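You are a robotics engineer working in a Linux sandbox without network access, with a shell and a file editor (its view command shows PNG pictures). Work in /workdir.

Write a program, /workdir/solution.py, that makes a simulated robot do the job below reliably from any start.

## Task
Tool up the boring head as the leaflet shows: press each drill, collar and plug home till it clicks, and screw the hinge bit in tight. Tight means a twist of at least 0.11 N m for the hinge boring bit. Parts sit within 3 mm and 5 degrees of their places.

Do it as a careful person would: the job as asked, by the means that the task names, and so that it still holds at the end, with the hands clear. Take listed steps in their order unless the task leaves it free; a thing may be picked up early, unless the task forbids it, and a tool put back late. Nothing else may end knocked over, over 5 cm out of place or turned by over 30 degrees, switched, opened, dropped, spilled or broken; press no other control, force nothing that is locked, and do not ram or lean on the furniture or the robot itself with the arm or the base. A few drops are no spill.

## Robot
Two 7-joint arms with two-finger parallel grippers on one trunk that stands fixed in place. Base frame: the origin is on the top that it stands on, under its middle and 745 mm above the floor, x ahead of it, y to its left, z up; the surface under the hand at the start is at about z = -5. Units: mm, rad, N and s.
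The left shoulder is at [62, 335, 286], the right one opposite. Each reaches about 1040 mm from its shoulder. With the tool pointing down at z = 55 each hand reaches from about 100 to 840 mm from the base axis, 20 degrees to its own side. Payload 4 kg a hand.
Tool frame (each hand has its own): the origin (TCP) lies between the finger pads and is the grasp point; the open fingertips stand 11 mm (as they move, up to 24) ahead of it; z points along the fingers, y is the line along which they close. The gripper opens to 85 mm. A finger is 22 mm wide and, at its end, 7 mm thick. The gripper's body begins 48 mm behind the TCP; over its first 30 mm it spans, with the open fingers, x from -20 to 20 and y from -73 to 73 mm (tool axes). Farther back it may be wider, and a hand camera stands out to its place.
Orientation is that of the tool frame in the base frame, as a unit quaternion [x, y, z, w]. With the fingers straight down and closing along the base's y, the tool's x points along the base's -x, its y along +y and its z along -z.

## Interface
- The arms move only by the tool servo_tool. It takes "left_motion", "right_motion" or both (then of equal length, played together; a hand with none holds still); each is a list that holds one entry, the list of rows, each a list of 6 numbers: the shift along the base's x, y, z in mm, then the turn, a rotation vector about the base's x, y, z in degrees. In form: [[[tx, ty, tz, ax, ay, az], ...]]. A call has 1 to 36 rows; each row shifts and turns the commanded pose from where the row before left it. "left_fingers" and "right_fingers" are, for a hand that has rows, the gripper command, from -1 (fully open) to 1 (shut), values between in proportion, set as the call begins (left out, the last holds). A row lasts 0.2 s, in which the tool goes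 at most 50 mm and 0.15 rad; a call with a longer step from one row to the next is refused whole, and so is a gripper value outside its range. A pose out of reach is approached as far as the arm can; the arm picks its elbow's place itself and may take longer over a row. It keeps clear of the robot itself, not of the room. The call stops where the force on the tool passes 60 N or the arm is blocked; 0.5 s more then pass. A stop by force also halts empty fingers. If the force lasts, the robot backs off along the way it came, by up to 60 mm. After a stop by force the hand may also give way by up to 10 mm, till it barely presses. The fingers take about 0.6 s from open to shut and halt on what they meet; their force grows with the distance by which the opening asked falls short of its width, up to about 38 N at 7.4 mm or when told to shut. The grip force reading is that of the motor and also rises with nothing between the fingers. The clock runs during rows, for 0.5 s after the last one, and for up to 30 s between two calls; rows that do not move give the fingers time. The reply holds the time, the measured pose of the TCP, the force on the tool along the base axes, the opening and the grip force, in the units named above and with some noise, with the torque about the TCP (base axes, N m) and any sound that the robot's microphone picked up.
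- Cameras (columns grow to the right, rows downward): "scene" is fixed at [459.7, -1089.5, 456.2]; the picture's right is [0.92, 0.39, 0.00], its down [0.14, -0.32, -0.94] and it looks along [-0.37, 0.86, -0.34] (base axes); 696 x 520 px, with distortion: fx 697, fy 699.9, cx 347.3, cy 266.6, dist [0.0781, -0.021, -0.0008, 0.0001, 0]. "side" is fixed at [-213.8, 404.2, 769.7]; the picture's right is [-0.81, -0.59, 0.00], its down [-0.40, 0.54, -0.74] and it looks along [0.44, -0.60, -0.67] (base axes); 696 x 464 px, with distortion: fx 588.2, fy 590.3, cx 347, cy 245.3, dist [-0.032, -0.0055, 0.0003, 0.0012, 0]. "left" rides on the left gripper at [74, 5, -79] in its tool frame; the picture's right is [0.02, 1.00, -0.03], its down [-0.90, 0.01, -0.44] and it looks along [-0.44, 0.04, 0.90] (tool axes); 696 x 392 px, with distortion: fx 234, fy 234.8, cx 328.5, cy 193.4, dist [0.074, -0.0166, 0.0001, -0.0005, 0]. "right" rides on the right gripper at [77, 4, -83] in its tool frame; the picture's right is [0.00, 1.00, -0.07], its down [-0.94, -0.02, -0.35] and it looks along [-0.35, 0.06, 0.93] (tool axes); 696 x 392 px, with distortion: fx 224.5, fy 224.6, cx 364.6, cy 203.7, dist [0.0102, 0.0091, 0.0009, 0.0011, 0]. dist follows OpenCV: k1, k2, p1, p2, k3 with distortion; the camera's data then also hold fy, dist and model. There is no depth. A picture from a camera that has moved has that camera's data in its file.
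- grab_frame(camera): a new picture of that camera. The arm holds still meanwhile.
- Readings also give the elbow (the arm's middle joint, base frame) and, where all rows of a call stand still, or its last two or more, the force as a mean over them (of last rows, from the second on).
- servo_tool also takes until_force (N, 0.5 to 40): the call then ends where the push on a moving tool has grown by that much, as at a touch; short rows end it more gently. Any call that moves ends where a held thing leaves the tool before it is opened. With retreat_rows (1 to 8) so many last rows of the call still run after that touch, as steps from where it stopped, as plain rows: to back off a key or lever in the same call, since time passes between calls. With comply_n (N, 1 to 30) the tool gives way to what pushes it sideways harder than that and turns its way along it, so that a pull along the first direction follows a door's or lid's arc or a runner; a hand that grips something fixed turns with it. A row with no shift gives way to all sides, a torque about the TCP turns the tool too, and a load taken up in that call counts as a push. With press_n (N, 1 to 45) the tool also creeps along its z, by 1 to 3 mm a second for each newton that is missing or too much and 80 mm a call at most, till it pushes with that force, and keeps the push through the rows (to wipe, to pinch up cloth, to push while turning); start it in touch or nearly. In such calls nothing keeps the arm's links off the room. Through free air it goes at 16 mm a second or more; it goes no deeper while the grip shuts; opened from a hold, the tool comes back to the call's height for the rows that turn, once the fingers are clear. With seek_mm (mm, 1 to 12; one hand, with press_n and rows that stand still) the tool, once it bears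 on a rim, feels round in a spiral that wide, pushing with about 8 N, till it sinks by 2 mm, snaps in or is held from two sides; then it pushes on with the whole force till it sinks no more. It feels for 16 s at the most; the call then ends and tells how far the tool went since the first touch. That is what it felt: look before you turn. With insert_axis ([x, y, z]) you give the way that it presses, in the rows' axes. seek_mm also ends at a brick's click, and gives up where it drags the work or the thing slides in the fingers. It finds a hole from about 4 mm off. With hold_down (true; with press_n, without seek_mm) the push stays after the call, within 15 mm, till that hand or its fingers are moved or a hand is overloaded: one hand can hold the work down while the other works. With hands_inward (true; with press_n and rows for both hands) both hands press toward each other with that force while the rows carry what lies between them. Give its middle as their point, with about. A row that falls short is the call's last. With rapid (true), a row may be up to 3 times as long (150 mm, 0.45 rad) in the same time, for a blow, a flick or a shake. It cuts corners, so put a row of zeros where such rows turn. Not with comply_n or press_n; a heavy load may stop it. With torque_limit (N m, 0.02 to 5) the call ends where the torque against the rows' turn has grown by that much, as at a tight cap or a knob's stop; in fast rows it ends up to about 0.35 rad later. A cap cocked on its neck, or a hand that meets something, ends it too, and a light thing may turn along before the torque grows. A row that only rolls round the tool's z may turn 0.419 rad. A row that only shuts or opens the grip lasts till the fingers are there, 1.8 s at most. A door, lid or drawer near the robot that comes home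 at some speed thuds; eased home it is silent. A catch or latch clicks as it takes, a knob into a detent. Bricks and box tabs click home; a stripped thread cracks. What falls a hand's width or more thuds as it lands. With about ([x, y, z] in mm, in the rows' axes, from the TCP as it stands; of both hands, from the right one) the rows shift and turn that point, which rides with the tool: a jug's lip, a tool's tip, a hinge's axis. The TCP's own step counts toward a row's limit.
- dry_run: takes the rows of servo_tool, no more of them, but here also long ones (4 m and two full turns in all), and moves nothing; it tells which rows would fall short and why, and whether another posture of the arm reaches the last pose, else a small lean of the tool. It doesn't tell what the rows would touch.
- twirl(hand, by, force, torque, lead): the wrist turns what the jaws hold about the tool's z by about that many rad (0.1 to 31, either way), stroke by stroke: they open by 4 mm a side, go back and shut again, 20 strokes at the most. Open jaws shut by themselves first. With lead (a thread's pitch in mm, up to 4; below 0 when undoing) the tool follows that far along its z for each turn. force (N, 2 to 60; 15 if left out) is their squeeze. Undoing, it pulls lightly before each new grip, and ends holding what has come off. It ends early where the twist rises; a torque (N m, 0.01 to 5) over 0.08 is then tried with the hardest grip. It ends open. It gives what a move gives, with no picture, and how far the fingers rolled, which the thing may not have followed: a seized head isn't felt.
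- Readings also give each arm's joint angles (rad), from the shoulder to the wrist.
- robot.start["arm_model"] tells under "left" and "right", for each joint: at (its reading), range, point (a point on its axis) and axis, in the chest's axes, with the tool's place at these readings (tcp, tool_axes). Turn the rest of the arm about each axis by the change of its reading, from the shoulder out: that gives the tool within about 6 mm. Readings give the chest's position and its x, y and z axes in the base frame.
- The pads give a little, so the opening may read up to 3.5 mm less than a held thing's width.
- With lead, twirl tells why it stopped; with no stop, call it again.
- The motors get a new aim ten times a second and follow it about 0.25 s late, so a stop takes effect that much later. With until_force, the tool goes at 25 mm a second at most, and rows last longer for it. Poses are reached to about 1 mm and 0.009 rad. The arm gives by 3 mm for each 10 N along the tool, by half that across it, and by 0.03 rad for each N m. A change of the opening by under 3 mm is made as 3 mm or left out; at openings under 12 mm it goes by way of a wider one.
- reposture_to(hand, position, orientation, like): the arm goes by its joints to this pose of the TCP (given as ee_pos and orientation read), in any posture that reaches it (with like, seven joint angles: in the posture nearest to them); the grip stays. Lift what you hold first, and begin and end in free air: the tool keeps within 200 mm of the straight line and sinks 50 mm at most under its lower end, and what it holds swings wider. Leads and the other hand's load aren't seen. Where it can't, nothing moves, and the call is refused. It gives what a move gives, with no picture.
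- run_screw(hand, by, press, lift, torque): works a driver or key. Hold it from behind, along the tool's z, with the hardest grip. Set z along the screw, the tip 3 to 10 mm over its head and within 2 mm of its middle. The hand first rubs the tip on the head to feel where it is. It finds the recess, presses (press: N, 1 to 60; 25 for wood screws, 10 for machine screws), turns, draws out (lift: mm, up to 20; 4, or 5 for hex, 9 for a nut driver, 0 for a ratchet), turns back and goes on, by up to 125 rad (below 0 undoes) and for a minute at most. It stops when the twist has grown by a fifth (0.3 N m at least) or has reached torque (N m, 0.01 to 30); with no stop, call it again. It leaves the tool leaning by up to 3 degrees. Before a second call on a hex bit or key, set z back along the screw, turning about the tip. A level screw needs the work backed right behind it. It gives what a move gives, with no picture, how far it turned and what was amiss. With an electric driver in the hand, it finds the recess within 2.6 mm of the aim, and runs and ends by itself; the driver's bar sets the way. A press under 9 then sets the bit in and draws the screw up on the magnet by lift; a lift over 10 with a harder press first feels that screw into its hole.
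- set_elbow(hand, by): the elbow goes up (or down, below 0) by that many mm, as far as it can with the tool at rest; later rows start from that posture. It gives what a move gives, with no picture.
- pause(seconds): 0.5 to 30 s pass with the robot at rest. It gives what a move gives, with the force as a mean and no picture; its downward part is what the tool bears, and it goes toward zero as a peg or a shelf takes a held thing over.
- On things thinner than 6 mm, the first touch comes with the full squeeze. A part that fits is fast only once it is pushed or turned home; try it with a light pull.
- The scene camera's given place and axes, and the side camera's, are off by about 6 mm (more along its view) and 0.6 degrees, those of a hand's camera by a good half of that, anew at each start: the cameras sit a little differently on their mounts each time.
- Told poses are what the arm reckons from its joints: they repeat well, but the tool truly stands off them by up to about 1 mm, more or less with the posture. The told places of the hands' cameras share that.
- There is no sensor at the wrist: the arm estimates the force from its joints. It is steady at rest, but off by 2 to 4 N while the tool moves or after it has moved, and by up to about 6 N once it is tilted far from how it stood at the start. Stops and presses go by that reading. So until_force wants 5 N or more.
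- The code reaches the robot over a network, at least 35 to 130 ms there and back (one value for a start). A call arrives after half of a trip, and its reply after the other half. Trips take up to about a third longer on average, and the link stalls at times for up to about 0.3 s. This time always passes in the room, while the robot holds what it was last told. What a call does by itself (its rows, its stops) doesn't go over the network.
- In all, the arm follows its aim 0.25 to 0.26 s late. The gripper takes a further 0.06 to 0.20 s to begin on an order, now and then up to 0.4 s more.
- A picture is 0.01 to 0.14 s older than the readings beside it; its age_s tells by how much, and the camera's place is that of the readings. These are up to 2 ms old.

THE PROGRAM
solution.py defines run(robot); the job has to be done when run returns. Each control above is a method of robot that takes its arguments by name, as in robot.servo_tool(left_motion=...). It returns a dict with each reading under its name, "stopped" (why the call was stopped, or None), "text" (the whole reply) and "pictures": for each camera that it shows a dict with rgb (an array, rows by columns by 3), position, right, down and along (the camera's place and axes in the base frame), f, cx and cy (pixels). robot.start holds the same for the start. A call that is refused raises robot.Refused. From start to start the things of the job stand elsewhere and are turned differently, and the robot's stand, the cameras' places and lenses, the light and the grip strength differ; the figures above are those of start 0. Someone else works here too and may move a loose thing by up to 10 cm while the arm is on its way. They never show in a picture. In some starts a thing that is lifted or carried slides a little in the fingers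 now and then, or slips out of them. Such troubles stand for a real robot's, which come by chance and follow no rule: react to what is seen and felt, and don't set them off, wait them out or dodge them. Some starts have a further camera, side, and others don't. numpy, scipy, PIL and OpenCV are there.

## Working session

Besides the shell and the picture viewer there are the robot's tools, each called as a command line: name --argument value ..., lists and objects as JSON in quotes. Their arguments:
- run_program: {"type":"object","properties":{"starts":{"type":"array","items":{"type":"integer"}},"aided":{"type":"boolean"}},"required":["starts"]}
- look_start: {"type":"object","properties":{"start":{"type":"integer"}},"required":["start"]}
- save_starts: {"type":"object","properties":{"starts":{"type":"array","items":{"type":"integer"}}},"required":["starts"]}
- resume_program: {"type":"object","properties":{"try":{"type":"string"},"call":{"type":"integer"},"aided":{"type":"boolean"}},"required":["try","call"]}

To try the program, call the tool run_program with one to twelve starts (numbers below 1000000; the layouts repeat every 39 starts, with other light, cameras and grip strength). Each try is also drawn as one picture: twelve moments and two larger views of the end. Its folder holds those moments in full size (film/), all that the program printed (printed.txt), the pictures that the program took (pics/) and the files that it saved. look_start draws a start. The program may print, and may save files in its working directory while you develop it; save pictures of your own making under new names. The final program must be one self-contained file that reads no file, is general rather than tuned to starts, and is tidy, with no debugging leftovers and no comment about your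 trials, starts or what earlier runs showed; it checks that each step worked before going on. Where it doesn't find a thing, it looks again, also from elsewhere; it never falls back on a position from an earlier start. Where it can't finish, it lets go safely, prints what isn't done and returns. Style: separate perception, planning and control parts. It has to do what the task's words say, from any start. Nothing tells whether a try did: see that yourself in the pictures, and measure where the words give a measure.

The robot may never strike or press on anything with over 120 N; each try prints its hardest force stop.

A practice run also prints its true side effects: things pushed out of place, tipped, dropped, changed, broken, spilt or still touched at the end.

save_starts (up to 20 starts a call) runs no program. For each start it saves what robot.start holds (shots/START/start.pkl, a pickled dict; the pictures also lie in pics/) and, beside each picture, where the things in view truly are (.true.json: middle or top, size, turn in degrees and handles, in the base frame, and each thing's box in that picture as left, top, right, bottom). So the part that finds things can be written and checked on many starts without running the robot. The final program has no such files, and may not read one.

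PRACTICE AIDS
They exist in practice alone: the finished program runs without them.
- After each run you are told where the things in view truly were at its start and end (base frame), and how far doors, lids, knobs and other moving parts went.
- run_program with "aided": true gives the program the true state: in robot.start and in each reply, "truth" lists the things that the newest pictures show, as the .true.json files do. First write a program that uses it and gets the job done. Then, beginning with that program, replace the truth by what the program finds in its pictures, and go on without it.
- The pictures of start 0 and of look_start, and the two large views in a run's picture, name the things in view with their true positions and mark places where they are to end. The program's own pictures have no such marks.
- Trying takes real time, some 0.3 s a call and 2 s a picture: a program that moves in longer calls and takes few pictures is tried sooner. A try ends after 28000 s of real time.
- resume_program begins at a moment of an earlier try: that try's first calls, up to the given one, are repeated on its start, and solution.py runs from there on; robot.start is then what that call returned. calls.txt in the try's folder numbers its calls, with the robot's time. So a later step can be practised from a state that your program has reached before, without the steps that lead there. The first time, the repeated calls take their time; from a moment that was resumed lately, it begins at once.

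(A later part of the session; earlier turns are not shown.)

```bash
cd /workdir && cat src/i_fit.py
```

```text
class Fitter:
    """Carries out the leaflet's steps, one move at a time, and checks each."""
    PITCH = 1.15

    def __init__(self, bench):
        self.bench, self.rig = bench, bench.rig
        self.last_seen = None
        self.shunned = []

    def fit(self, name, socket):
        """Brings one part of this name to its seat, taking up the work again after setbacks."""
        bench = self.bench
        seat = seat_for(name, bench.shapes[name], bench.head, socket)
        self.last_seen, self.shunned = None, []
        for _ in range(16):
            if not any(part.name == name for part in bench.loose):
                bench.search(name, self.last_seen)
            part = min((p for p in bench.loose if p.name == name), key=lambda p: norm(p.p - seat.part.p) - 1000 * p.upright)
            move = bench.route(part, seat, self.shunned)[0]
            dbg('MOVE', name, socket, move.hand, move.station.kind, move.hold.kind, move.hold.part.axis, round(move.cost, 1))
            arm = self.rig.arms[move.hand]
            try:
                self.take(arm, part, move)
                self.put(arm, move.station, move.put)
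            except Setback as setback:
                print(setback)
                self.empty_hand(arm)
            if seat.part in bench.fitted:
                return
        raise Setback(f"the {name} could not be fitted")

    def take(self, arm, part, move):
        """Grips a part where the hand's camera finds it, and lifts it."""
        bench, reach = self.bench, move.take
        arm.set_opening(min(arm.opening, reach.opening))
        bench.go(arm, reach.hover, reach.posture)
        arm.set_opening(reach.opening)
        way = unit(reach.hover.p - reach.pose.p)
        self.last_seen = part.centre
        for pose in (reach.hover, reach.pose.shifted(25 * way)):
            arm.glide(pose)
            found = bench.find_again(arm.look(), part)
            if not found or norm(found.centre - part.centre) > 4 or angle_between(found.axis, part.axis) > 0.2:
                arm.glide(reach.hover)
                bench.loose = [p for p in bench.loose if p is not part] + [found] * bool(found)
                raise Setback(f"the {part.name} is not where it was")
        grasp = reach.pose.turned(swing(part.axis, found.axis), part.centre).shifted(found.centre - part.centre)
        arm.glide(grasp.shifted(22 * way))
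        blocked = arm.glide(grasp, speed=25, until_force=8) and norm(arm.pose.p - grasp.p) > 2.5
        bench.loose.remove(part)
        if blocked or not arm.grip(move.hold):
            self.shunned.append(reach.pose)
            arm.let_go(reach.opening)
            arm.glide(reach.hover)
            raise Setback(f"the {part.name} could not be gripped")
        for pose, speed in ((grasp.shifted(22 * way), 50), (reach.hover, 120)):
            arm.glide(pose, speed)
        self.check_hold(arm)

    @staticmethod
    def check_hold(arm):
        if not arm.holding:
            raise Setback(f"the {arm.hold.part.name} slipped in the fingers")

    def put(self, arm, station, reach):
        """Carries the held part to a station, leaves it there, and draws the hand back."""
        bench, seated, name = self.bench, reach.pose, station.part.name
        bench.go(arm, reach.hover, reach.posture)
        self.check_hold(arm)
        self.rig.sounds.clear()
        depth = station.depth - (seated.world(arm.hold.part.p) - station.part.p)[2]
        arm.lower_to(depth + 8, seated, 25, 8)
        if station.kind == "flat":
            arm.lower_to(-8, seated, 6, 5)
        elif station.kind == "thread":
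            self.screw(arm, station, reach)
        elif not arm.feed(seated, depth) or station.kind == "seat" and not arm.press_home(seated):
            arm.glide(reach.hover, speed=40)
            raise Setback(f"the {name} did not go in")
        elif station.kind == "hole":
            arm.lower_to(0.5, seated, 15, 6)
        dbg('PUT', self.rig.clicked, arm.pose.p - seated.p)
        arm.let_go(reach.opening)
        arm.glide(arm.aim.shifted(reach.hover.p - seated.p))
        self.last_seen = station.part.p
        if station.kind == "seat" and not self.rig.clicked and not self.push_home(station.part):
            raise Setback(f"the {name} did not click home")
        (bench.loose if station.kind in ("flat", "hole") else bench.fitted).append(station.part)
        bench.find_again(arm.look(), station.part)

    def push_home(self, part):
        """Presses on the top of a part that stands loose in its seat. Tells whether it clicked."""
        bench = self.bench
        planner = bench.planner(part)
        options = [(push.cost + reach.cost, arm, push, reach) for push in pushes_for(part) for arm in self.rig.arms.values()
                   for reach in [planner.reach(arm.hand, push, part, 0.0, 1.0)] if reach]
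        if not options:
            return False
        _, arm, push, reach = min(options, key=lambda option: option[0])
        bench.loose.append(part)
        try:
            arm.set_opening(push.width)
            bench.go(arm, reach.hover, reach.posture)
        finally:
            bench.loose.remove(part)
        arm.press_home(reach.pose)
        arm.glide(reach.hover)
        return self.rig.clicked

    def screw(self, arm, station, reach):
        """Winds the hinge bit in, stroke by stroke, until it bears well over the twist asked for."""
        arm.lower_to(0, reach.pose, 8, 6)
        hold, start, turned = arm.hold, arm.aim, 0.0
        dbg('touch', arm.height_over(reach.pose))
        for _ in range(int(50 / reach.sweep) + 8):
            angle, twist = arm.stroke(station.part.p, reach.sweep, reach.opening)
            turned += angle
            dbg('stroke', round(angle, 2), round(twist, 2), round(turned, 1))
            if twist > arm.TIGHT:
                return
            arm.glide(start.shifted(-min(self.PITCH * turned / (2 * np.pi), 6) * UP))
            if not arm.grip(hold):
                break
        arm.let_go(reach.opening)
        arm.glide(reach.hover)
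        raise Setback("the hinge bit did not come tight")

    def empty_hand(self, arm):
        """After a setback: sets down what the hand still holds, so that it can be gripped anew."""
        bench, spoilt = self.bench, []
        for _ in range(5):
            if arm.hold:
                self.last_seen = arm.pose.p
            if not arm.hold or arm.opening < 2:
                arm.hold = None
                return
            held = find_in_hand(arm.look(), arm.hold.part) or arm.hold.part
            arm.hold = replace(arm.hold, part=held, width=round(arm.opening + 1))
            holes, flats, beds = bench.stations(held.carried_by(arm.pose))
            planner = bench.planner(None)
            options = ((station, planner.put(arm.hand, arm.hold, station, 1.0)) for station in holes * (not spoilt) + flats + beds
                       if all(norm(station.part.p - place) > 5 for place in spoilt))
            station, reach = next((option for option in options if option[1]), (None, None))
            if not station:
                break
            try:
                self.put(arm, station, reach)
            except Setback as setback:
                print(setback)
                spoilt.append(station.part.p)
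        raise Setback("no place was found to set the part down")


def run(robot):
    bench = Bench(Rig(robot))
    steps = list(STEPS)
    try:
        bench.survey()
        fitter = Fitter(bench)
        while steps:
            fitter.fit(*steps[0])
            steps.pop(0)
    except Setback as setback:
        print(f"Stopped: {setback}. Not done: " + ", ".join(f"{name} at socket {socket + 1}" for name, socket in steps))
    for arm in bench.rig.arms.values():
        bench.park(arm)
```

```bash
cd /workdir && cat src/h_job.py
```

```text
# ======================================================================================
# The job
# ======================================================================================

# The leaflet's steps: each part with its socket, counted from the end away from the hinge spindle.
STEPS = (("thick black drill", 0), ("thin black drill", 2), ("thin orange drill", 3), ("thin black drill", 4),
         ("thin orange drill", 5), ("thin black drill", 6), ("thick orange drill", 7),
         ("plug", 1), ("plug", 8), ("collar", 0), ("collar", 7), ("hinge bit", 9))


class Bench:
    """What is known of the workplace, and the arms' ways of moving and looking about in it."""

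    def __init__(self, rig):
        self.rig = rig
        self.head = self.leaflet = None
        self.shapes = {}
        self.trays, self.holes, self.loose, self.fitted, self.views = [], [], [], [], []
        self.empty_grips = []

    def furniture(self):
        """The large solids that have been found."""
        solids = robot_solids() + [tray.solid for tray in self.trays]
        if self.head:
            solids += self.head.solids() + room_solids(self.head)
        return solids + (self.leaflet.solids() if self.leaflet else [])

    def unexplored(self):
        """The room that things not yet found might fill."""
        if not self.head:
            return [Solid.box(BASE, [-900, -1500, -100], [1500, 1200, 295])]
        solids = [] if self.leaflet else [Solid.box(self.head.frame, [-450, 110, -100], [450, 600, 215])]
        return solids + ([] if self.holes else [Solid.box(self.head.frame, [-450, -90, -100], [450, 90, 10])])

    def part_solids(self, without=None):
        return [solid for part in self.loose + self.fitted if part is not without for solid in part.solids()]

    def space(self, arm, without=None, ahead=False):
        """An arm's space as it is now or, planning ahead, with the other arm parked."""
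        other = self.rig.other(arm)
        solids = self.furniture() + arm_solids(other.model, self.parked(other) if ahead else other.joints)
        groups = arm.hold.spheres() if arm.hold else hand_spheres(round(arm.opening))
        return Space(arm.model, solids, self.unexplored() + self.part_solids(without), groups, arm.refused)

    def move_joints(self, arm, q, pose=None):
        """Brings an arm to a posture, by another way if the robot refuses one."""
        for tries_left in (4, 3, 2, 1, 0):
            try:
                return arm.travel(self.space(arm).path(arm.joints, q), pose)
            except Refusal:
                if not tries_left:
                    raise

    def go(self, arm, pose, q=None):
        self.park(self.rig.other(arm))
        if q is None:
            q, _ = self.space(arm).posture_for([pose], arm.joints)
        if q is None:
            raise Setback(f"the {arm.hand} arm cannot reach {pose.p.round()}")
        self.move_joints(arm, q, pose)

    def parked(self, arm):
        """The posture of an arm that is folded upright, with its hand away from the other arm."""
        bearing = -1.4 if arm.hand == "right" else self.head.yaw + np.pi / 2 + 0.2
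        while arm.hand == "left" and self.head.frame.local(arm.model.shoulder + 270 * heading(bearing))[0] > -620:
            bearing += 0.05
        q = arm.model.signs * [bearing, -0.1, 0, 1.75, 0, 1.5, 0]
        q[6] = np.clip(arm.joints[6], -2.0, 2.0)
        return q

    def park(self, arm):
        if norm(arm.joints - self.parked(arm)) > 0.3:
            self.move_joints(arm, self.parked(arm))

    def look_from(self, arm, pose, q=None):
        self.go(arm, pose, q)
        arm.rest()
        self.views.append(arm.look())
        return self.views[-1]

    def rise(self):
        for arm in self.rig.arms.values():
            for height, inward in ((335, 10), (370, 50)):
                p = arm.aim.p + inward * unit((arm.model.shoulder - arm.aim.p) * [1, 1, 0])
                arm.glide(Pose(np.append(p[:2], max(p[2], height)), arm.aim.R))

    def locate_head(self):
        arm = self.rig.arms["left"]
        for x, y, yaw in ((290, -170, 0.2), (230, -130, 0.55), (330, -190, 0.0), (230, -200, 0.0), (330, -130, 0.5)):
            view = self.look_from(arm, Pose(np.array([x, y, 335.0]), pointing_down(yaw)))
            self.head = find_head(view, -5.0)
            if self.head:
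                return
        raise Setback("the boring head was not found")

    def locate_leaflet(self):
        """If it is not found, the room where it might stand stays barred."""
        frame = self.head.frame
        for places, distance in (((-90, 70), 380), ((-180, 0, 180), 420)):
            for along in places:
                self.look_at(frame.world([along, 230, 20]), distance, frame.R @ [0, -0.6, 0.8])
            self.leaflet = find_leaflet(self.views[-3:], self.head)
            if self.leaflet:
                return

    def locate_tray(self, side):
        for looks in ([], [(325 * side, v, 240) for v in (-70, 70)], [(u * side, 0, 280) for u in (250, 400)]):
            self.look_over(looks)
            tray = find_tray(self.views, self.head, side)
            if tray:
                return tray
        raise Setback("a tray was not found")

    def calibrate_cameras(self):
        for _ in range(3):
            for side, arm in zip((-1, 1), self.rig.arms.values()):
                self.varied_looks(arm, 7)
                self.look_over([(150 * side, 90, 300), (150 * side, -90, 300), (325 * side, 0, 220), (400 * side, 0, 330)])
            head, error = calibrate(self.views, self.head)
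            dbg('head', head.vector(), error)
            if error < 0.6:
                self.head = head
                return balance_colours(self.views, head)
        raise Setback("the sockets of the head could not be measured")

    def varied_looks(self, arm, count):
        """Looks at the head from as different sides as the arm can manage."""
        self.park(self.rig.other(arm))
        space = self.space(arm)
        rng = np.random.default_rng(len(self.views))
        poses = [sighting_pose(self.head.frame.world([rng.uniform(-110, 110), 0, 0]),
                               pointing_down(rng.uniform(-np.pi, np.pi), rng.uniform(-0.6, 0.3), rng.uniform(-0.45, 0.45)),
                               rng.uniform(165, 230)) for _ in range(250)]
        poses = [p for p, room in zip(poses, space.hand_room(poses)) if room > 25]
        options = [(p, q) for p in poses for q, _ in [space.posture_for([p], arm.joints)]
                   if q is not None and space.effort(q[None], q)[0] < 0.2 and space.arm_room(q[None])[0] > 20]
        if not options:
            return
        traits = np.array([[*p.R[:, 0], *2 * p.R[:, 2], *p.p / 150] for p, _ in options])
        chosen = [int(np.argmin([norm(q - arm.joints) for _, q in options]))]
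        while len(chosen) < count:
            chosen.append(int(norm(traits[:, None] - traits[chosen]).min(axis=1).argmax()))
        chosen = set(chosen)
        while chosen:
            nearest = min(chosen, key=lambda i: norm(options[i][1] - arm.joints))
            chosen.remove(nearest)
            try:
                self.look_from(arm, *options[nearest])
            except Setback as setback:
                print(setback)

    def look_at(self, target, distance, side=UP, arms=None):
        """Takes a picture of a place, from about this distance and as nearly from `side` as can be.
        None if no arm can."""
        sides = [unit(side)] + [unit(heading(a) * np.tan(lean) + UP) for lean in (0.25, 0.55, 0.85)
                                for a in np.arange(8) * np.pi / 4 + lean]
        sides = [s for s in sides if all(solid.entry(target + distance * s, -s) > distance - 25 for solid in self.furniture())]
        options = []
        for arm in arms or self.rig.arms.values():
            space = self.space(arm, ahead=True)
            poses, costs = [], []
            for s in sides or [UP]:
                for yaw in np.arange(10) * np.pi / 5:
                    axes = swing(pointing_down(yaw) @ SIGHT, -s) @ pointing_down(yaw)
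                    for factor in (1.0, 1.25):
                        poses.append(sighting_pose(target, axes, distance * factor))
                        stale = any(norm(view.pose.p - poses[-1].world(CAMERA)) < 0.25 * distance for view in self.views[-3:])
                        costs.append(4 * angle_between(s, side) + 6 * (factor - 1) + angle_between(axes[:, 2], -UP) + 4 * stale)
            options += [(cost, arm, space, pose) for cost, pose, room in zip(costs, poses, space.hand_room(poses)) if room > 18]
        plans = []
        for cost, arm, space, pose in sorted(options, key=lambda o: o[0]):
            if len(plans) > 3 and cost + 0.5 > min(p[0] for p in plans):
                break
            q, effort = space.posture_for([pose], arm.joints)
            if q is not None:
                plans.append((cost + effort, arm, pose, q))
        for _, arm, pose, q in sorted(plans, key=lambda p: p[0])[:4]:
            try:
                return self.look_from(arm, pose, q)
            except Setback as setback:
                print(setback)
        return None

    def look_over(self, spots):
        """Pictures of places given in the head's frame, each with its distance."""
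        for u, v, distance in spots:
            self.look_at(self.head.frame.world([u, v, -80]), distance)

    def survey(self):
        """Finds the head, the leaflet, the trays and the parts, and calibrates the hand cameras."""
        self.rise()
        self.locate_head()
        self.locate_leaflet()
        self.calibrate_cameras()
        self.shapes = {name: Shape(sections, self.head.scale) for name, sections in SECTIONS.items()}
        self.trays = [self.locate_tray(side) for side in (-1, 1)]
        doubtful = self.recognise(self.views, self.head.frame.p, 640, 0.33)
        self.holes = [place for tray in self.trays for place in tray.places if self.has_hole(place)]
        for part in doubtful[:4]:
            if self.is_new(part):
                self.examine(part, 0.27)
        dbg('holes', len(self.holes), 'missing', self.missing())
        for name in self.missing():
            if name in self.missing():
                self.search(name, None)

    def has_hole(self, place):
        if any(norm(part.p - place) < 3 and part.shape.foot < 0 for part in self.loose):
            return True
        views = sorted(self.views, key=lambda view: norm(view.pose.p - place))[:5]
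        found = [find_hole(view, place, 5.4 * self.head.scale, 2.5) for view in views if view.sees(place[None])[0]]
        return sum(hole is not None for hole in found) > 1 and not self.taken(place)

    def missing(self):
        names = [name for name, _ in STEPS]
        for part in self.loose + self.fitted:
            if part.name in names:
                names.remove(part.name)
        return names

    def taken(self, place):
        return bool(self.part_solids()) and Obstacles(self.part_solids()).distances(place[None] + 8 * UP).min() < 5

    def part_at(self, views, place, fit, least):
        """The missing part that the views show at a place, or None."""
        names, solids = self.missing(), self.furniture() + self.part_solids()
        if fit is find_in_hole and names:
            names = [name for name, shape in self.shapes.items() if shape.foot < 0]
        patches = patches_at(views, place + 15 * UP, 62, solids, 6) if names else []
        fits = [fit(patches, name, self.shapes[name], place, solids) for name in sorted(set(names)) if patches]
        fits = [part for part in fits if part.score > least and colours_agree(patches, part)
                and sum(norm(part.centre - spot) < 8 for spot in self.empty_grips) < 2]
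        part = max(fits, key=lambda part: part.score, default=None)
        if part: dbg('candidate', part.name, round(part.score, 2), part.centre, part.axis, np.round(part.note, 2))
        return part if part and part.name in self.missing() else None

    def is_new(self, part):
        return bool(part) and part.name in self.missing() and not self.taken(part.centre - 8 * UP)

    def note(self, part):
        if self.is_new(part):
            dbg('found', part.name, round(part.score, 2), part.centre, part.axis)
            self.loose.append(part)

    def recognise(self, views, middle, reach, sure):
        """Notes the parts that the views show within some reach of a place, in holes or lying about.
        Those lying about with a score under `sure` are given back instead, the likeliest first."""
        for place in np.vstack([tray.places for tray in self.trays] + [self.head.sockets]):
            if norm((place - middle)[:2]) < reach and not self.taken(place):
                self.note(self.part_at(views, place, find_in_hole, 0.27))
        u, v, _ = self.head.frame.local(middle)
        area = grid(np.arange(-635, 635, 2.5), np.arange(-325, 455, 2.5))
        area = area[np.abs(area[:, 0, 1] - np.clip(v, -300, 400)) < reach][:, np.abs(area[0, :, 0] - np.clip(u, -600, 600)) < reach]
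        doubtful = []
        for spot in odd_spots(views, self.head.frame.world(area), self.furniture(), self.part_solids())[:16]:
            part = None if self.taken(spot) else self.part_at(views, spot, find_resting, 0.16)
            if part and part.score < sure:
                doubtful.append(part)
            else:
                self.note(part)
        doubtful.sort(key=lambda part: -part.score)
        return [part for i, part in enumerate(doubtful) if all(norm(part.centre - p.centre) > 15 for p in doubtful[:i])]

    def examine(self, part, least):
        """Looks closely, from three sides, at what may be a part, and notes it if it is one."""
        across, since = unit(np.cross(part.axis + 0.01 * self.head.frame.R[:, 0], UP)), len(self.views)
        self.loose.append(part)
        for side in (across, np.cross(across, UP), -across):
            self.look_at(part.centre, 170, UP + 0.5 * side)
        self.loose.remove(part)
        if len(self.views) > since + 1:
            place = surface_below(part.centre[None], self.furniture())[0][0]
            place[2] = min(place[2], part.centre[2])
            self.note(self.part_at(self.views[since:], place, find_resting, least))

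    def search_rounds(self, last_seen):
        """Series of looks, each with the middle and the reach of the area that it covers, and
        the score that a find must have: close by first, then all over the bench."""
        frame = self.head.frame
        wide = [([(frame.world([u, v, -80]), distance) for u in us for v in vs], frame.p, 640, least) for us, vs, distance, least in
                (((-420, -140, 140, 420), (-120, 110), 300, 0.27), ((520, 280, 0, -280, -520), (-200, 0, 200), 230, 0.24))]
        if last_seen is None:
            return wide
        middle = np.append(last_seen[:2], self.head.bench_z)
        near = [([(middle + aside * heading(a), distance, UP + 0.45 * heading(a)) for a in self.head.yaw + np.radians(angles)],
                 middle, 200 + aside, least) for angles, aside, distance, least in
                (((60, 180, 300), 0, 270, 0.3), ((0, 120, 240), 60, 230, 0.26), ((45, 135, 225, 315), 60, 180, 0.2))]
        return [near[0], near[1], wide[0], near[2], wide[1]]

    def search(self, name, last_seen):
        """Looks for a part that is not where it was, until one more of this name is known."""
        since, lost = len(self.views), self.missing().count(name)
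        for looks, middle, reach, least in self.search_rounds(last_seen):
            for look in looks:
                self.look_at(*look)
            for part in self.recognise(self.views[since:], middle, reach, np.inf)[:3]:
                if self.is_new(part) and self.missing().count(name) == lost:
                    self.examine(part, least)
            if self.missing().count(name) < lost:
                return

    def confirm(self, part, views):
        """Whether a part is seen in its seat, in these views or else in further ones."""
        solids = self.furniture() + self.part_solids(part)
        for way in (0, 0.6, -0.6):
            view = way and self.look_at(part.centre, 190, UP + way * self.head.frame.R[:, 1])
            views = views + [view] * bool(view)
            if is_in_place(views, part, solids):
                return True
        return False

    def planner(self, part, shunned=()):
        spaces = {hand: (self.space(arm, without=part, ahead=True), arm.joints) for hand, arm in self.rig.arms.items()}
        return Planner(spaces, self.head.frame.R[:, 0], shunned)

    def stations(self, part):
        return way_stations(part, self.head, self.trays, self.holes, self.furniture(), self.part_solids(part))

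    def route(self, part, seat, shunned=()):
        holes, flats, beds = self.stations(part)
        return self.planner(part, shunned).route(part, seat, flats if part.name in STEADY else holes, beds)

    def find_again(self, views, part):
        return find_again(views, part, self.furniture() + self.part_solids(part))
```

```bash
cd /workdir && cat src/g_control.py src/f_moves.py
```

```text
# ======================================================================================
# Control
# ======================================================================================

class Refusal(Setback):
    """The robot refused a call, and nothing moved."""


class Rig:
    """The robot and its latest readings."""

    def __init__(self, robot):
        self.robot = robot
        self.reading = robot.start
        self.sounds = []
        self.arms = {hand: Arm(self, hand) for hand in ("left", "right")}

    def call(self, control, **arguments):
        try:
            reply = getattr(self.robot, control)(**arguments)
        except self.robot.Refused as refusal:
            raise Refusal(f"{control} was refused: {refusal}") from None
        if "time_s" in reply:
            self.reading = reply
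        if reply.get("heard"):
            self.sounds.append(str(reply["heard"]))
        return reply

    @property
    def clicked(self):
        return any(word in sound for sound in self.sounds for word in ("snap", "click"))

    def other(self, arm):
        return next(a for a in self.arms.values() if a is not arm)


class Arm:
    """One arm with its gripper and camera. `aim` is the pose that it was last told to take,
    `hold` how it holds a part, if it has one."""
    HARDEST_PRESS = 44.0
    TIGHT, PROOF = 0.28, 0.05

    def __init__(self, rig, hand):
        self.rig, self.hand = rig, hand
        self.model = ArmModel(rig.reading, hand)
        self.aim, self.hold = self.pose, None
        self.camera = Camera()
        self.refused = []

    def read(self, name):
        return np.array(self.rig.reading[f"{self.hand}_{name}"], float)

    @property
    def pose(self):
        return Pose(self.read("ee_pos"), Rotation.from_quat(self.read("orientation")).as_matrix())

    @property
    def joints(self):
        return self.read("joint angles")

    @property
    def opening(self):
        return float(self.read("opening"))

    @property
    def holding(self):
        """Whether the fingers stand as wide as the held part is."""
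        if not self.hold or self.hold.kind == "skew":
            return bool(self.hold) and self.opening > 6
        return -5.0 < self.opening - self.hold.width < 2.5

    def height_over(self, pose):
        return float(self.pose.p[2] - pose.p[2])

    def look(self):
        picture = self.rig.call("grab_frame", camera=self.hand)["pictures"][self.hand]
        return View(picture, self.camera, self.pose, self.opening)

    def _rows(self, rows, **options):
        motion = {f"{self.hand}_motion": [np.asarray(rows, float).tolist()]}
        return self.rig.call("servo_tool", **motion, **options)["stopped"]

    def rest(self, rows=1, **options):
        return self._rows(np.zeros((rows, 6)), **options)

    def set_opening(self, opening):
        if abs(opening - self.opening) > 1.5:
            self.rest(**{f"{self.hand}_fingers": float(np.clip(1 - opening / 42.5, -1, 1))})

    def grip(self, hold):
        """Shuts the fingers; tells whether they have the part."""
        self.set_opening(0)
        self.hold = hold
        return self.holding

    def let_go(self, opening):
        """Opens in two steps, so that the pads come off the part gently."""
        if self.hold:
            self.set_opening(self.opening + 5)
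        self.set_opening(max(opening, self.opening))
        self.hold = None

    def glide(self, goal, speed=120.0, **options):
        """Moves the aim along a straight line; tells why the arm stopped early, or None."""
        shift, spin = goal.p - self.aim.p, rotvec_of(goal.R @ self.aim.R.T)
        count = int(np.clip(max(norm(shift) / (0.2 * speed), norm(spin) / 0.12), 0, 34)) + 1
        row = np.concatenate([shift, np.degrees(spin)]) / count
        stopped = self._rows([row] * count + [np.zeros(6)], **options)
        if stopped and "row's line" in stopped:
            self.aim = self.aim.shifted((self.pose.p - self.aim.p) @ unit(shift) * unit(shift))
        else:
            self.aim = self.pose if stopped else goal
        return stopped

    def lower_to(self, height, over, speed, force):
        """Goes straight down to a height over a pose; tells whether it met something before."""
        return bool(self.glide(self.aim.shifted((over.p[2] + height - self.aim.p[2]) * UP), speed, until_force=force))

    def travel(self, path, goal=None):
        """Follows postures; the last one is brought exactly to `goal`, if that is given."""
        for q in path:
            hops = np.linspace(self.joints, q, int(np.abs(q - self.joints)[:6].max() / 0.8) + 2)[1:]
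            for k, hop in enumerate(hops):
                exact = goal is not None and q is path[-1] and k == len(hops) - 1
                pose = goal if exact else self.model.pose(hop)
                try:
                    reply = self.rig.call("reposture_to", hand=self.hand, position=pose.p.tolist(),
                                          orientation=Rotation.from_matrix(pose.R).as_quat().tolist(), like=hop.tolist())
                except Refusal:
                    self.refused += [(self.joints + hop) / 2, hop]
                    raise
                self.aim = self.pose if reply["stopped"] else pose
                if reply["stopped"]:
                    raise Setback(f"the {self.hand} arm stopped on its way: {reply['stopped']}")

    def feed(self, seated, depth):
        """Lowers the held part by `depth` into or onto its counterpart, feeling for the way if it
        lands on the rim. Tells whether it went in."""
        def entered():
            return self.holding and (self.rig.clicked or self.height_over(seated) < max(depth - 5, 1.5))

        for spiral in (3, 6, 0):
            if not entered():
                self.lower_to(max(depth - 8, 0), seated, 10, 6)
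            if spiral and self.holding and not entered():
                self.rest(3, press_n=9, seek_mm=spiral, insert_axis=[0, 0, -1])
                self.aim = self.pose
        return entered()

    def press_home(self, seated):
        """Pushes straight down, harder and harder, until the part clicks. Tells whether it clicked
        or at least bore the push."""
        self.lower_to(1.5, seated, 25, 12)
        for _ in range(12):
            force = self.read("force")[2]
            if self.rig.clicked or force > self.HARDEST_PRESS or self.height_over(seated) < -6:
                break
            self.glide(self.aim.shifted(-3 * UP), speed=10)
        self.glide(Pose(np.append(self.aim.p[:2], self.pose.p[2]), self.aim.R))
        return self.rig.clicked or force > self.HARDEST_PRESS / 2

    def circle(self, about, angle, step, **options):
        """Turns the hand round an upright axis, by about `step` a row; tells how far it got."""
        calls, turned = int(abs(angle) / (30 * step)) + 1, 0.0
        count = int(abs(angle) / calls / step) + 1
        rows = [[0, 0, 0, 0, 0, np.degrees(angle) / calls / count]] * count + [[0] * 6]
        for _ in range(calls):
            stopped = self._rows(rows, about=((about - self.aim.p) * [1, 1, 0]).tolist(), **options)
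            goal, turned = self.aim.turned(turn(angle / calls * UP), about), turned + angle / calls
            self.aim = self.pose if stopped else goal
            if stopped:
                return turned + rotvec_of(self.aim.R @ goal.R.T)[2]
        return turned

    def stroke(self, about, sweep, opening):
        """Turns the held part clockwise until it resists, by `sweep` at the most, lets go and turns
        back. Gives the angle and the twist that the part bore just before the fingers came off it."""
        angle = self.circle(about, self.PROOF - sweep, 0.055, torque_limit=0.35)
        angle += self.circle(about, -self.PROOF, 0.03)
        loaded = self.read("wrist_torque")[2]
        self.let_go(opening)
        twist = loaded - self.read("wrist_torque")[2]
        self.circle(about, -angle, 0.14)
        return -angle, twist


@dataclass(eq=False)
class Hold:
    """How a part sits between the fingers: the part in the tool frame and its width there. A "firm"
    hold serves to fit it, a "square" one to turn it over, a "skew" or "spare" one only to carry it
    into the open. In a "push" the fingertips just stand on it."""
    part: Part
    width: float
    cost: float
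    kind: str
    down: tuple = (0.0, 0.0, 1.0)

    def spheres(self):
        """The shut hand and its load."""
        load = [[*self.part.at(z), max(r0, r1)] for z0, z1, r0, r1 in self.part.shape.sections
                for z in np.linspace(z0, z1, int((z1 - z0) / r0) + 4)[1:-1]]
        return hand_spheres(self.width) + [np.array(load)]


def square_hold(part, lean, along, past, cost, kind, width=None):
    """The fingers close across the axis and lean against it; their tips are at `along` on the axis
    and `past` beyond it."""
    width = 2 * part.shape.radius if width is None else width
    axis = np.array([np.sin(lean), 0, -np.cos(lean)])
    beyond = np.sign(lean) * np.array([np.cos(lean), 0, np.sin(lean)])
    p = fingertip_reach(width) * UP - along * axis - past * beyond
    return Hold(replace(part, p=p, axis=axis), width, cost, kind)


def skew_holds(part):
    """Pinches of a lying part between two of its rims or ends."""
    rims = np.array([r * heading(a) + z * UP for a in np.arange(36) * np.pi / 18
                     for z, r in part.shape.corners]) @ axes_about(part.axis).T
    holds = []
    for yaw in np.arctan2(part.axis[1], part.axis[0]) + np.arange(16) * np.pi / 8:
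        for pitch in (0, -0.3, 0.3, -0.5, 0.5):
            R = pointing_down(yaw, pitch)
            points = rims @ R
            width = np.ptp(points[:, 1])
            touches = np.array([points[y > y.max() - 0.6].mean(axis=0) for y in (points[:, 1], -points[:, 1])])
            slant = angle_between(touches[0] - touches[1], [0, 1, 0])
            for aside, depth in product((0, -5, 5), (6, 3)):
                shift = np.append([aside, 0] - touches.mean(axis=0)[:2], fingertip_reach(width) - depth - touches[:, 2].max())
                if slant < 0.6 and width < 65 and np.abs(touches[:, 0] + shift[0]).max() < 9.5:
                    cost = 2 + 3 * slant + abs(aside) / 6 + (6 - depth) / 3 + abs(pitch)
                    holds.append(Hold(replace(part, p=shift, axis=part.axis @ R), round(width), cost, "skew", tuple(-R[2])))
    return holds


def spare_holds(part):
    """Pinches across any section, from any side, for a part that has come to rest awkwardly."""
    shape, holds = part.shape, []
    zs = np.arange(shape.foot + 0.5, shape.top)
    for degrees, along, past in product((0, 22, 45, 68, 90, 112, 135, 158, 180, -22, -45, -68, -90, -112, -135, -158),
                                        np.arange(shape.foot - 3, shape.top + 4, 6), (6, 2.5, -2)):
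        hold = square_hold(part, np.radians(degrees + 0.01), along, past, 0, "spare")
        line = hold.part.at(zs[:, None]) - fingertip_reach(hold.width) * UP
        radii = shape.radius_at(zs) * (np.abs(line[:, 0]) < 9.5) * (line[:, 2] < -2) * (line[:, 2] > -35)
        pinched = radii > max(radii.max() - 0.6, 0)
        if pinched.sum() < 5:
            continue
        cost = 2.5 + 12 / pinched.sum() + abs(zs[pinched].mean() - shape.balance) / 20 + 3 / -line[pinched, 2].min()
        hold = square_hold(part, np.radians(degrees + 0.01), along, past, cost, "spare", 2 * radii.max())
        if Obstacles(hold.part.solids()).clearance(np.zeros((1, 3)), np.eye(3)[None], hand_spheres(hold.width + 4))[0] > 1.3:
            holds.append(hold)
    return holds


def holds_for(part):
    """All ways of holding a part, the best first."""
    return sorted(usual_holds(part) + spare_holds(part), key=lambda hold: hold.cost)


def usual_holds(part):
    """The ways of holding a part by its widest section that suit how it lies."""
    low, high, radius, _ = part.shape.sections[part.shape.sections[:, 2].argmax()]
    middle = max((low + high) / 2, 7)
    if part.upright and part.name == "hinge bit":
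        return [square_hold(part, lean, middle - 11 * np.cos(lean), 11 * np.sin(abs(lean)), 8 * abs(lean), "firm")
                for lean in np.radians([0, -10, 10, -20, 20, -28, 28])]
    if part.upright:
        return [square_hold(part, lean, (1.8 if part.name == "collar" else 3.5) + 10 * abs(lean), 0, 8 * abs(lean), "firm")
                for lean in np.radians([0, -10, 10, -20, 20, -28, 28])]
    if part.axis[2] < -0.97:
        return [square_hold(part, lean, part.shape.top - 10, past, -past / 4, "square")
                for past in (-3, -6) for lean in np.radians([-135, 135])]
    holds = skew_holds(part)
    for degrees, shallower in product((45, 38, 53, 90, 70, 110, 130), (0, 3)):
        lean = np.radians(degrees)
        past = min(10 * np.sin(lean), radius - 1.8 - 11 * abs(np.cos(lean))) - shallower
        along = middle - (3.5 + 0.8 * max(past, 0)) * np.cos(lean)
        if past > -1.6:
            holds += [square_hold(part, side * lean, along, past, shallower / 3, "square") for side in (-1, 1)]
    return sorted(holds, key=lambda hold: hold.cost)


def pushes_for(part):
    """The ways of setting the fingertips on top of an upright part; on a collar they straddle the drill."""
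    shape = part.shape
    if part.name == "plug":
        return [square_hold(part, lean, shape.top + 11 * np.sin(abs(lean)), 11 * np.cos(lean), 4 * abs(lean), "push", 0)
                for lean in np.radians([0, -15, 15, -30, 30, -45, 45])]
    return [square_hold(part, lean, shape.top - shape.bore / 2, 0, 8 * abs(lean), "push", 2.8 * shape.bore)
            for lean in np.radians([0, -10, 10, -20, 20])]


def tool_poses(hold, part, forward):
    """The poses of a downward hand that have the held part at this place."""
    def frame(axis, reference):
        side = unit(np.cross(axis, reference))
        return np.column_stack([np.cross(side, axis), side, axis])

    standing = abs(part.axis[2]) > 0.97
    in_hand = frame(hold.part.axis, [1, 0, 0] if abs(hold.part.axis[2]) > 0.999 else hold.down)
    in_room = frame(part.axis, forward if standing else -UP)
    rolls = [0] if hold.kind == "skew" else range(0, 360, 15) if abs(part.axis[2]) > 0.4 else [0, -8, 8, -17, 17, -30, 30, -45, 45]
    turns = in_room @ turn(np.radians(rolls)[:, None] * UP) @ in_hand.T
    return [Pose(part.p - R @ hold.part.p, R) for R in turns if R[2, 2] < -0.55]


@dataclass(eq=False)
class Station:
    """A place to put a part: a "seat" in the head or its "thread", a "hole" in a tray, or a "flat" top.
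    The part goes into it by `depth`."""
    part: Part
    kind: str
    depth: float = 0.0


@dataclass
class Reach:
    """A tool pose at a part or station, with the free pose and posture from which it is
    approached in a straight line, and the opening that the fingers have room for. At a thread,
    `sweep` is how far the hand can turn from there."""
    pose: Pose
    hover: Pose
    posture: np.ndarray
    opening: float
    cost: float
    sweep: float = 0.0


@dataclass
class Move:
    """One hand takes a part and puts it at a station."""
    hand: str
    hold: Hold
    station: Station
    take: Reach
    put: Reach

    @property
    def cost(self):
        return self.hold.cost + self.take.cost + self.put.cost


class Planner:
    """Finds the moves that bring one part to its seat, given each arm's space and posture.
    Grips like the shunned ones are taken only for want of others."""

    def __init__(self, spaces, forward, shunned=()):
        self.spaces, self.forward, self.shunned = spaces, forward, shunned
        self.reach = lru_cache(None)(self._reach)

    @staticmethod
    def _approach(space, hold, part, pose, opening, margin):
        """A free pose from which the hand, with or without the part, gets straight to `pose`."""
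        wide, axes = hand_spheres(opening), np.tile(pose.R, (13, 1, 1))
        for way in [UP] + [-pose.R[:, 2]] * bool(not part.upright and pose.R[2, 2] > -0.98):
            line = pose.p + np.arange(12, 157, 12)[:, None] * way
            fingers = space.obstacles.clearance(line, axes, wide[:4] + hand_spheres(hold.width)[:4])
            body = space.obstacles.clearance(line, axes, wide[4:])
            load = space.obstacles.clearance(line, axes, hold.spheres()[-1:])
            free = np.minimum.reduce([fingers, load, Obstacles(part.solids()).clearance(line, axes, wide)])
            end = 3 + int((np.minimum(free, 18) + 0.3 * np.minimum(body, 18) - 0.1 * np.arange(13))[3:].argmax())
            if np.minimum(fingers, body)[:end + 1].min() > margin and free[end] > 8 and (part.upright or load[1:end].min() > -5):
                return Pose(line[end], pose.R)
        return None

    @staticmethod
    def _sweep(space, part, reach):
        """How far the open hand can go clockwise round the axis of an upright part."""
        q, step = reach.posture[None], np.radians(7.5)
        for angle in np.arange(26) * step:
            pose = reach.pose.turned(turn(-angle * UP), part.p)
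            q, good = space.model.converge(q, pose)
            room = min(space.arm_room(q)[0], space.obstacles.clearance(pose.p[None], pose.R[None], hand_spheres(reach.opening))[0])
            if not good[0] or room < 4 or space.model.slack(q)[0] < 0.1 or q[0, 3] < 0.4:
                break
        return angle - step

    def _reach(self, hand, hold, part, drop, margin, turning=False):
        """The best way for a hand to have the part at its place, or up to `drop` above it."""
        space, near = self.spaces[hand]
        poses = [pose for pose in tool_poses(hold, part, self.forward) if space.model.in_range(pose)]
        if not poses:
            return None
        p, R = np.array([pose.p for pose in poses]), np.array([pose.R for pose in poses])
        room_at, shut = space.obstacles.clearance, hand_spheres(hold.width)
        raised = np.clip(1.5 - room_at(p, R, shut), 0, drop) if drop else np.zeros(len(p))
        p = p + raised[:, None] * UP
        fits = room_at(p, R, shut) > 0.8
        p, R, raised = p[fits], R[fits], raised[fits]
        options = []
        for play in (16, 9) if len(p) else ():
            wide = hand_spheres(hold.width + play)
            room = room_at(p + 3.5 * UP, R, wide + shut[:4]) * (room_at(p, R, wide[:4]) > 0.5)
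            cost = 6 / np.maximum(room, 0.1) + raised / 3 + (16 - play) / 7 + 2 * (1 + R[:, 2, 2]) + 3 * np.abs(R[:, 2, 1])
            cost += 0.2 * (1 - R[:, :, 0] @ space.model.pose(near).R[:, 0])
            for pose in self.shunned:
                cost += 3 * ((norm(p - pose.p) < 25) & (norm(rotvec_of(R @ pose.R.T)) < 0.6))
            options += [(cost[i], i, hold.width + play) for i in np.flatnonzero(room > margin)]
        found, done = [], set()
        for cost, i, opening in sorted(options):
            if not turning and (len(found) == 3 or len(done) == 10):
                break
            pose = Pose(p[i], R[i])
            hover = None if i in done else self._approach(space, hold, part, pose, opening, margin)
            if hover:
                done.add(i)
                line = [hover, pose.shifted((hover.p - pose.p) / 2), pose, pose.shifted(-12 * UP)]
                posture, effort = space.posture_for(line, near)
                if posture is not None:
                    found.append(Reach(pose, hover, posture, opening, cost + effort / 2))
        if turning:
            sweeps = [self._sweep(space, part, reach) for reach in found]
            found = [replace(reach, sweep=sweep, cost=reach.cost + 8 / sweep) for reach, sweep in zip(found, sweeps) if sweep > 0.3 * margin]
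        return min(found, key=lambda reach: reach.cost, default=None)

    def put(self, hand, hold, station, margin):
        drop = {"hole": station.depth - 5, "flat": 6.0}.get(station.kind, 0.0)
        return self.reach(hand, hold, station.part, drop, margin, station.kind == "thread")

    def transfer(self, part, holds, station, margin):
        """The best single move from where a part is to a station, or None."""
        moves = []
        for hold in holds:
            if moves and hold.cost > moves[0].hold.cost + 0.9:
                break
            suits = {"firm": True, "square": station.kind in ("hole", "flat"), "skew": abs(station.part.axis[2]) < 0.97,
                     "spare": station.kind == "flat" and station.part.upright == part.upright}
            if suits[hold.kind] and tool_poses(hold, station.part, self.forward):
                for hand in self.spaces:
                    take = self.reach(hand, hold, part, 0.0, margin)
                    put = take and self.put(hand, hold, station, margin)
                    if put:
                        moves.append(Move(hand, hold, station, take, put))
        return min(moves, key=lambda m: m.cost, default=None)

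    def route(self, part, seat, stands, beds):
        """The moves to the seat: straight there, by way of a stand (where the part is upright),
        or by way of a bed (where it lies better than now) and a stand."""
        holds, seat_holds = lru_cache(None)(lambda at: holds_for(at) if at is part else usual_holds(at)), usual_holds(seat.part)

        @lru_cache(None)
        def search(part, stops, margin):
            if stops == 0:
                move = self.transfer(part, holds(part), seat, margin)
                return [move] if move else None
            routes, usable = [], holds(part)
            if stops > 1:
                usable = list(islice((h for h in usable if any(self.reach(hand, h, part, 0.0, margin) for hand in self.spaces)), 6))
            for station in stands if stops == 1 or part.upright else stands + beds:
                move = self.transfer(part, usable, station, margin)
                rest = move and search(station.part, stops - 1, margin)
                if rest:
                    routes.append([move] + rest)
                if len(routes) == 2:
                    break
            return min(routes, key=lambda moves: sum(m.cost for m in moves), default=None)

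        for stops, margin in ((0, 3.5), (1, 3.5), (2, 3.5), (0, 1.0), (1, 1.0), (2, 1.0), (3, 1.0)):
            if any(self.put(hand, hold, seat, margin) for hold in seat_holds for hand in self.spaces):
                moves = search(part, stops, margin)
                if moves:
                    return moves
        raise Setback(f"no way was found to bring the {part.name} to its seat")


def seat_for(name, shape, head, socket):
    """Where a part belongs: in a socket, or, for a collar, on the body of the drill that is in it."""
    if name == "collar":
        return Station(Part(name, shape, head.sockets[socket] + 22.3 * head.scale * UP, UP), "seat", 40.5 * head.scale)
    return Station(Part(name, shape, head.sockets[socket], UP), "thread" if name == "hinge bit" else "seat", -shape.foot)


def way_stations(part, head, trays, holes, furniture, others):
    """The free places, nearest first, where a part can be stood in a hole, stood on a flat top, or laid down."""
    def free(places, solids, room):
        places = np.reshape(places, (-1, 3))
        clear = Obstacles(solids).distances(places + 10 * UP).min(axis=0) > room
        return list(places[clear])

    def nearest(places):
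        return sorted(places, key=lambda p: norm(p - part.p) + norm(p - head.frame.p) / 2)

    holes = nearest(free(holes, others + head.solids(), 20))
    tops = free([tray.frame.world([x, 0, 0]) for tray in trays for x in (-55, 0, 55)], others + head.solids(), 28)
    spots = head.frame.world(grid(range(-520, 521, 80), range(-200, 201, 40), -Head.HEIGHT * head.scale))
    spots = nearest(free(spots, others + [s for s in furniture if s.pose.p[2] > head.bench_z - 50], 60))[::2]
    slope = 0.0 if part.axis[2] < -0.8 else part.shape.lying_slope
    height = part.shape.height(slope, part.shape.middle)
    axes = [np.cos(slope) * heading(head.yaw + a) + np.sin(slope) * UP for a in np.arange(8) * np.pi / 4]
    return ([Station(replace(part, p=p, axis=UP), "hole", -part.shape.foot) for p in holes if part.name not in STEADY],
            [Station(replace(part, p=p - part.shape.foot * UP, axis=UP), "flat") for p in nearest(tops) + spots[:8]],
            [Station(replace(part, p=p + height * UP - part.shape.middle * axis, axis=axis), "flat")
             for p in spots for axis in axes]
            + [Station(replace(part, p=p + part.shape.top * UP, axis=-UP), "flat") for p in spots if part.axis[2] < -0.8])
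```

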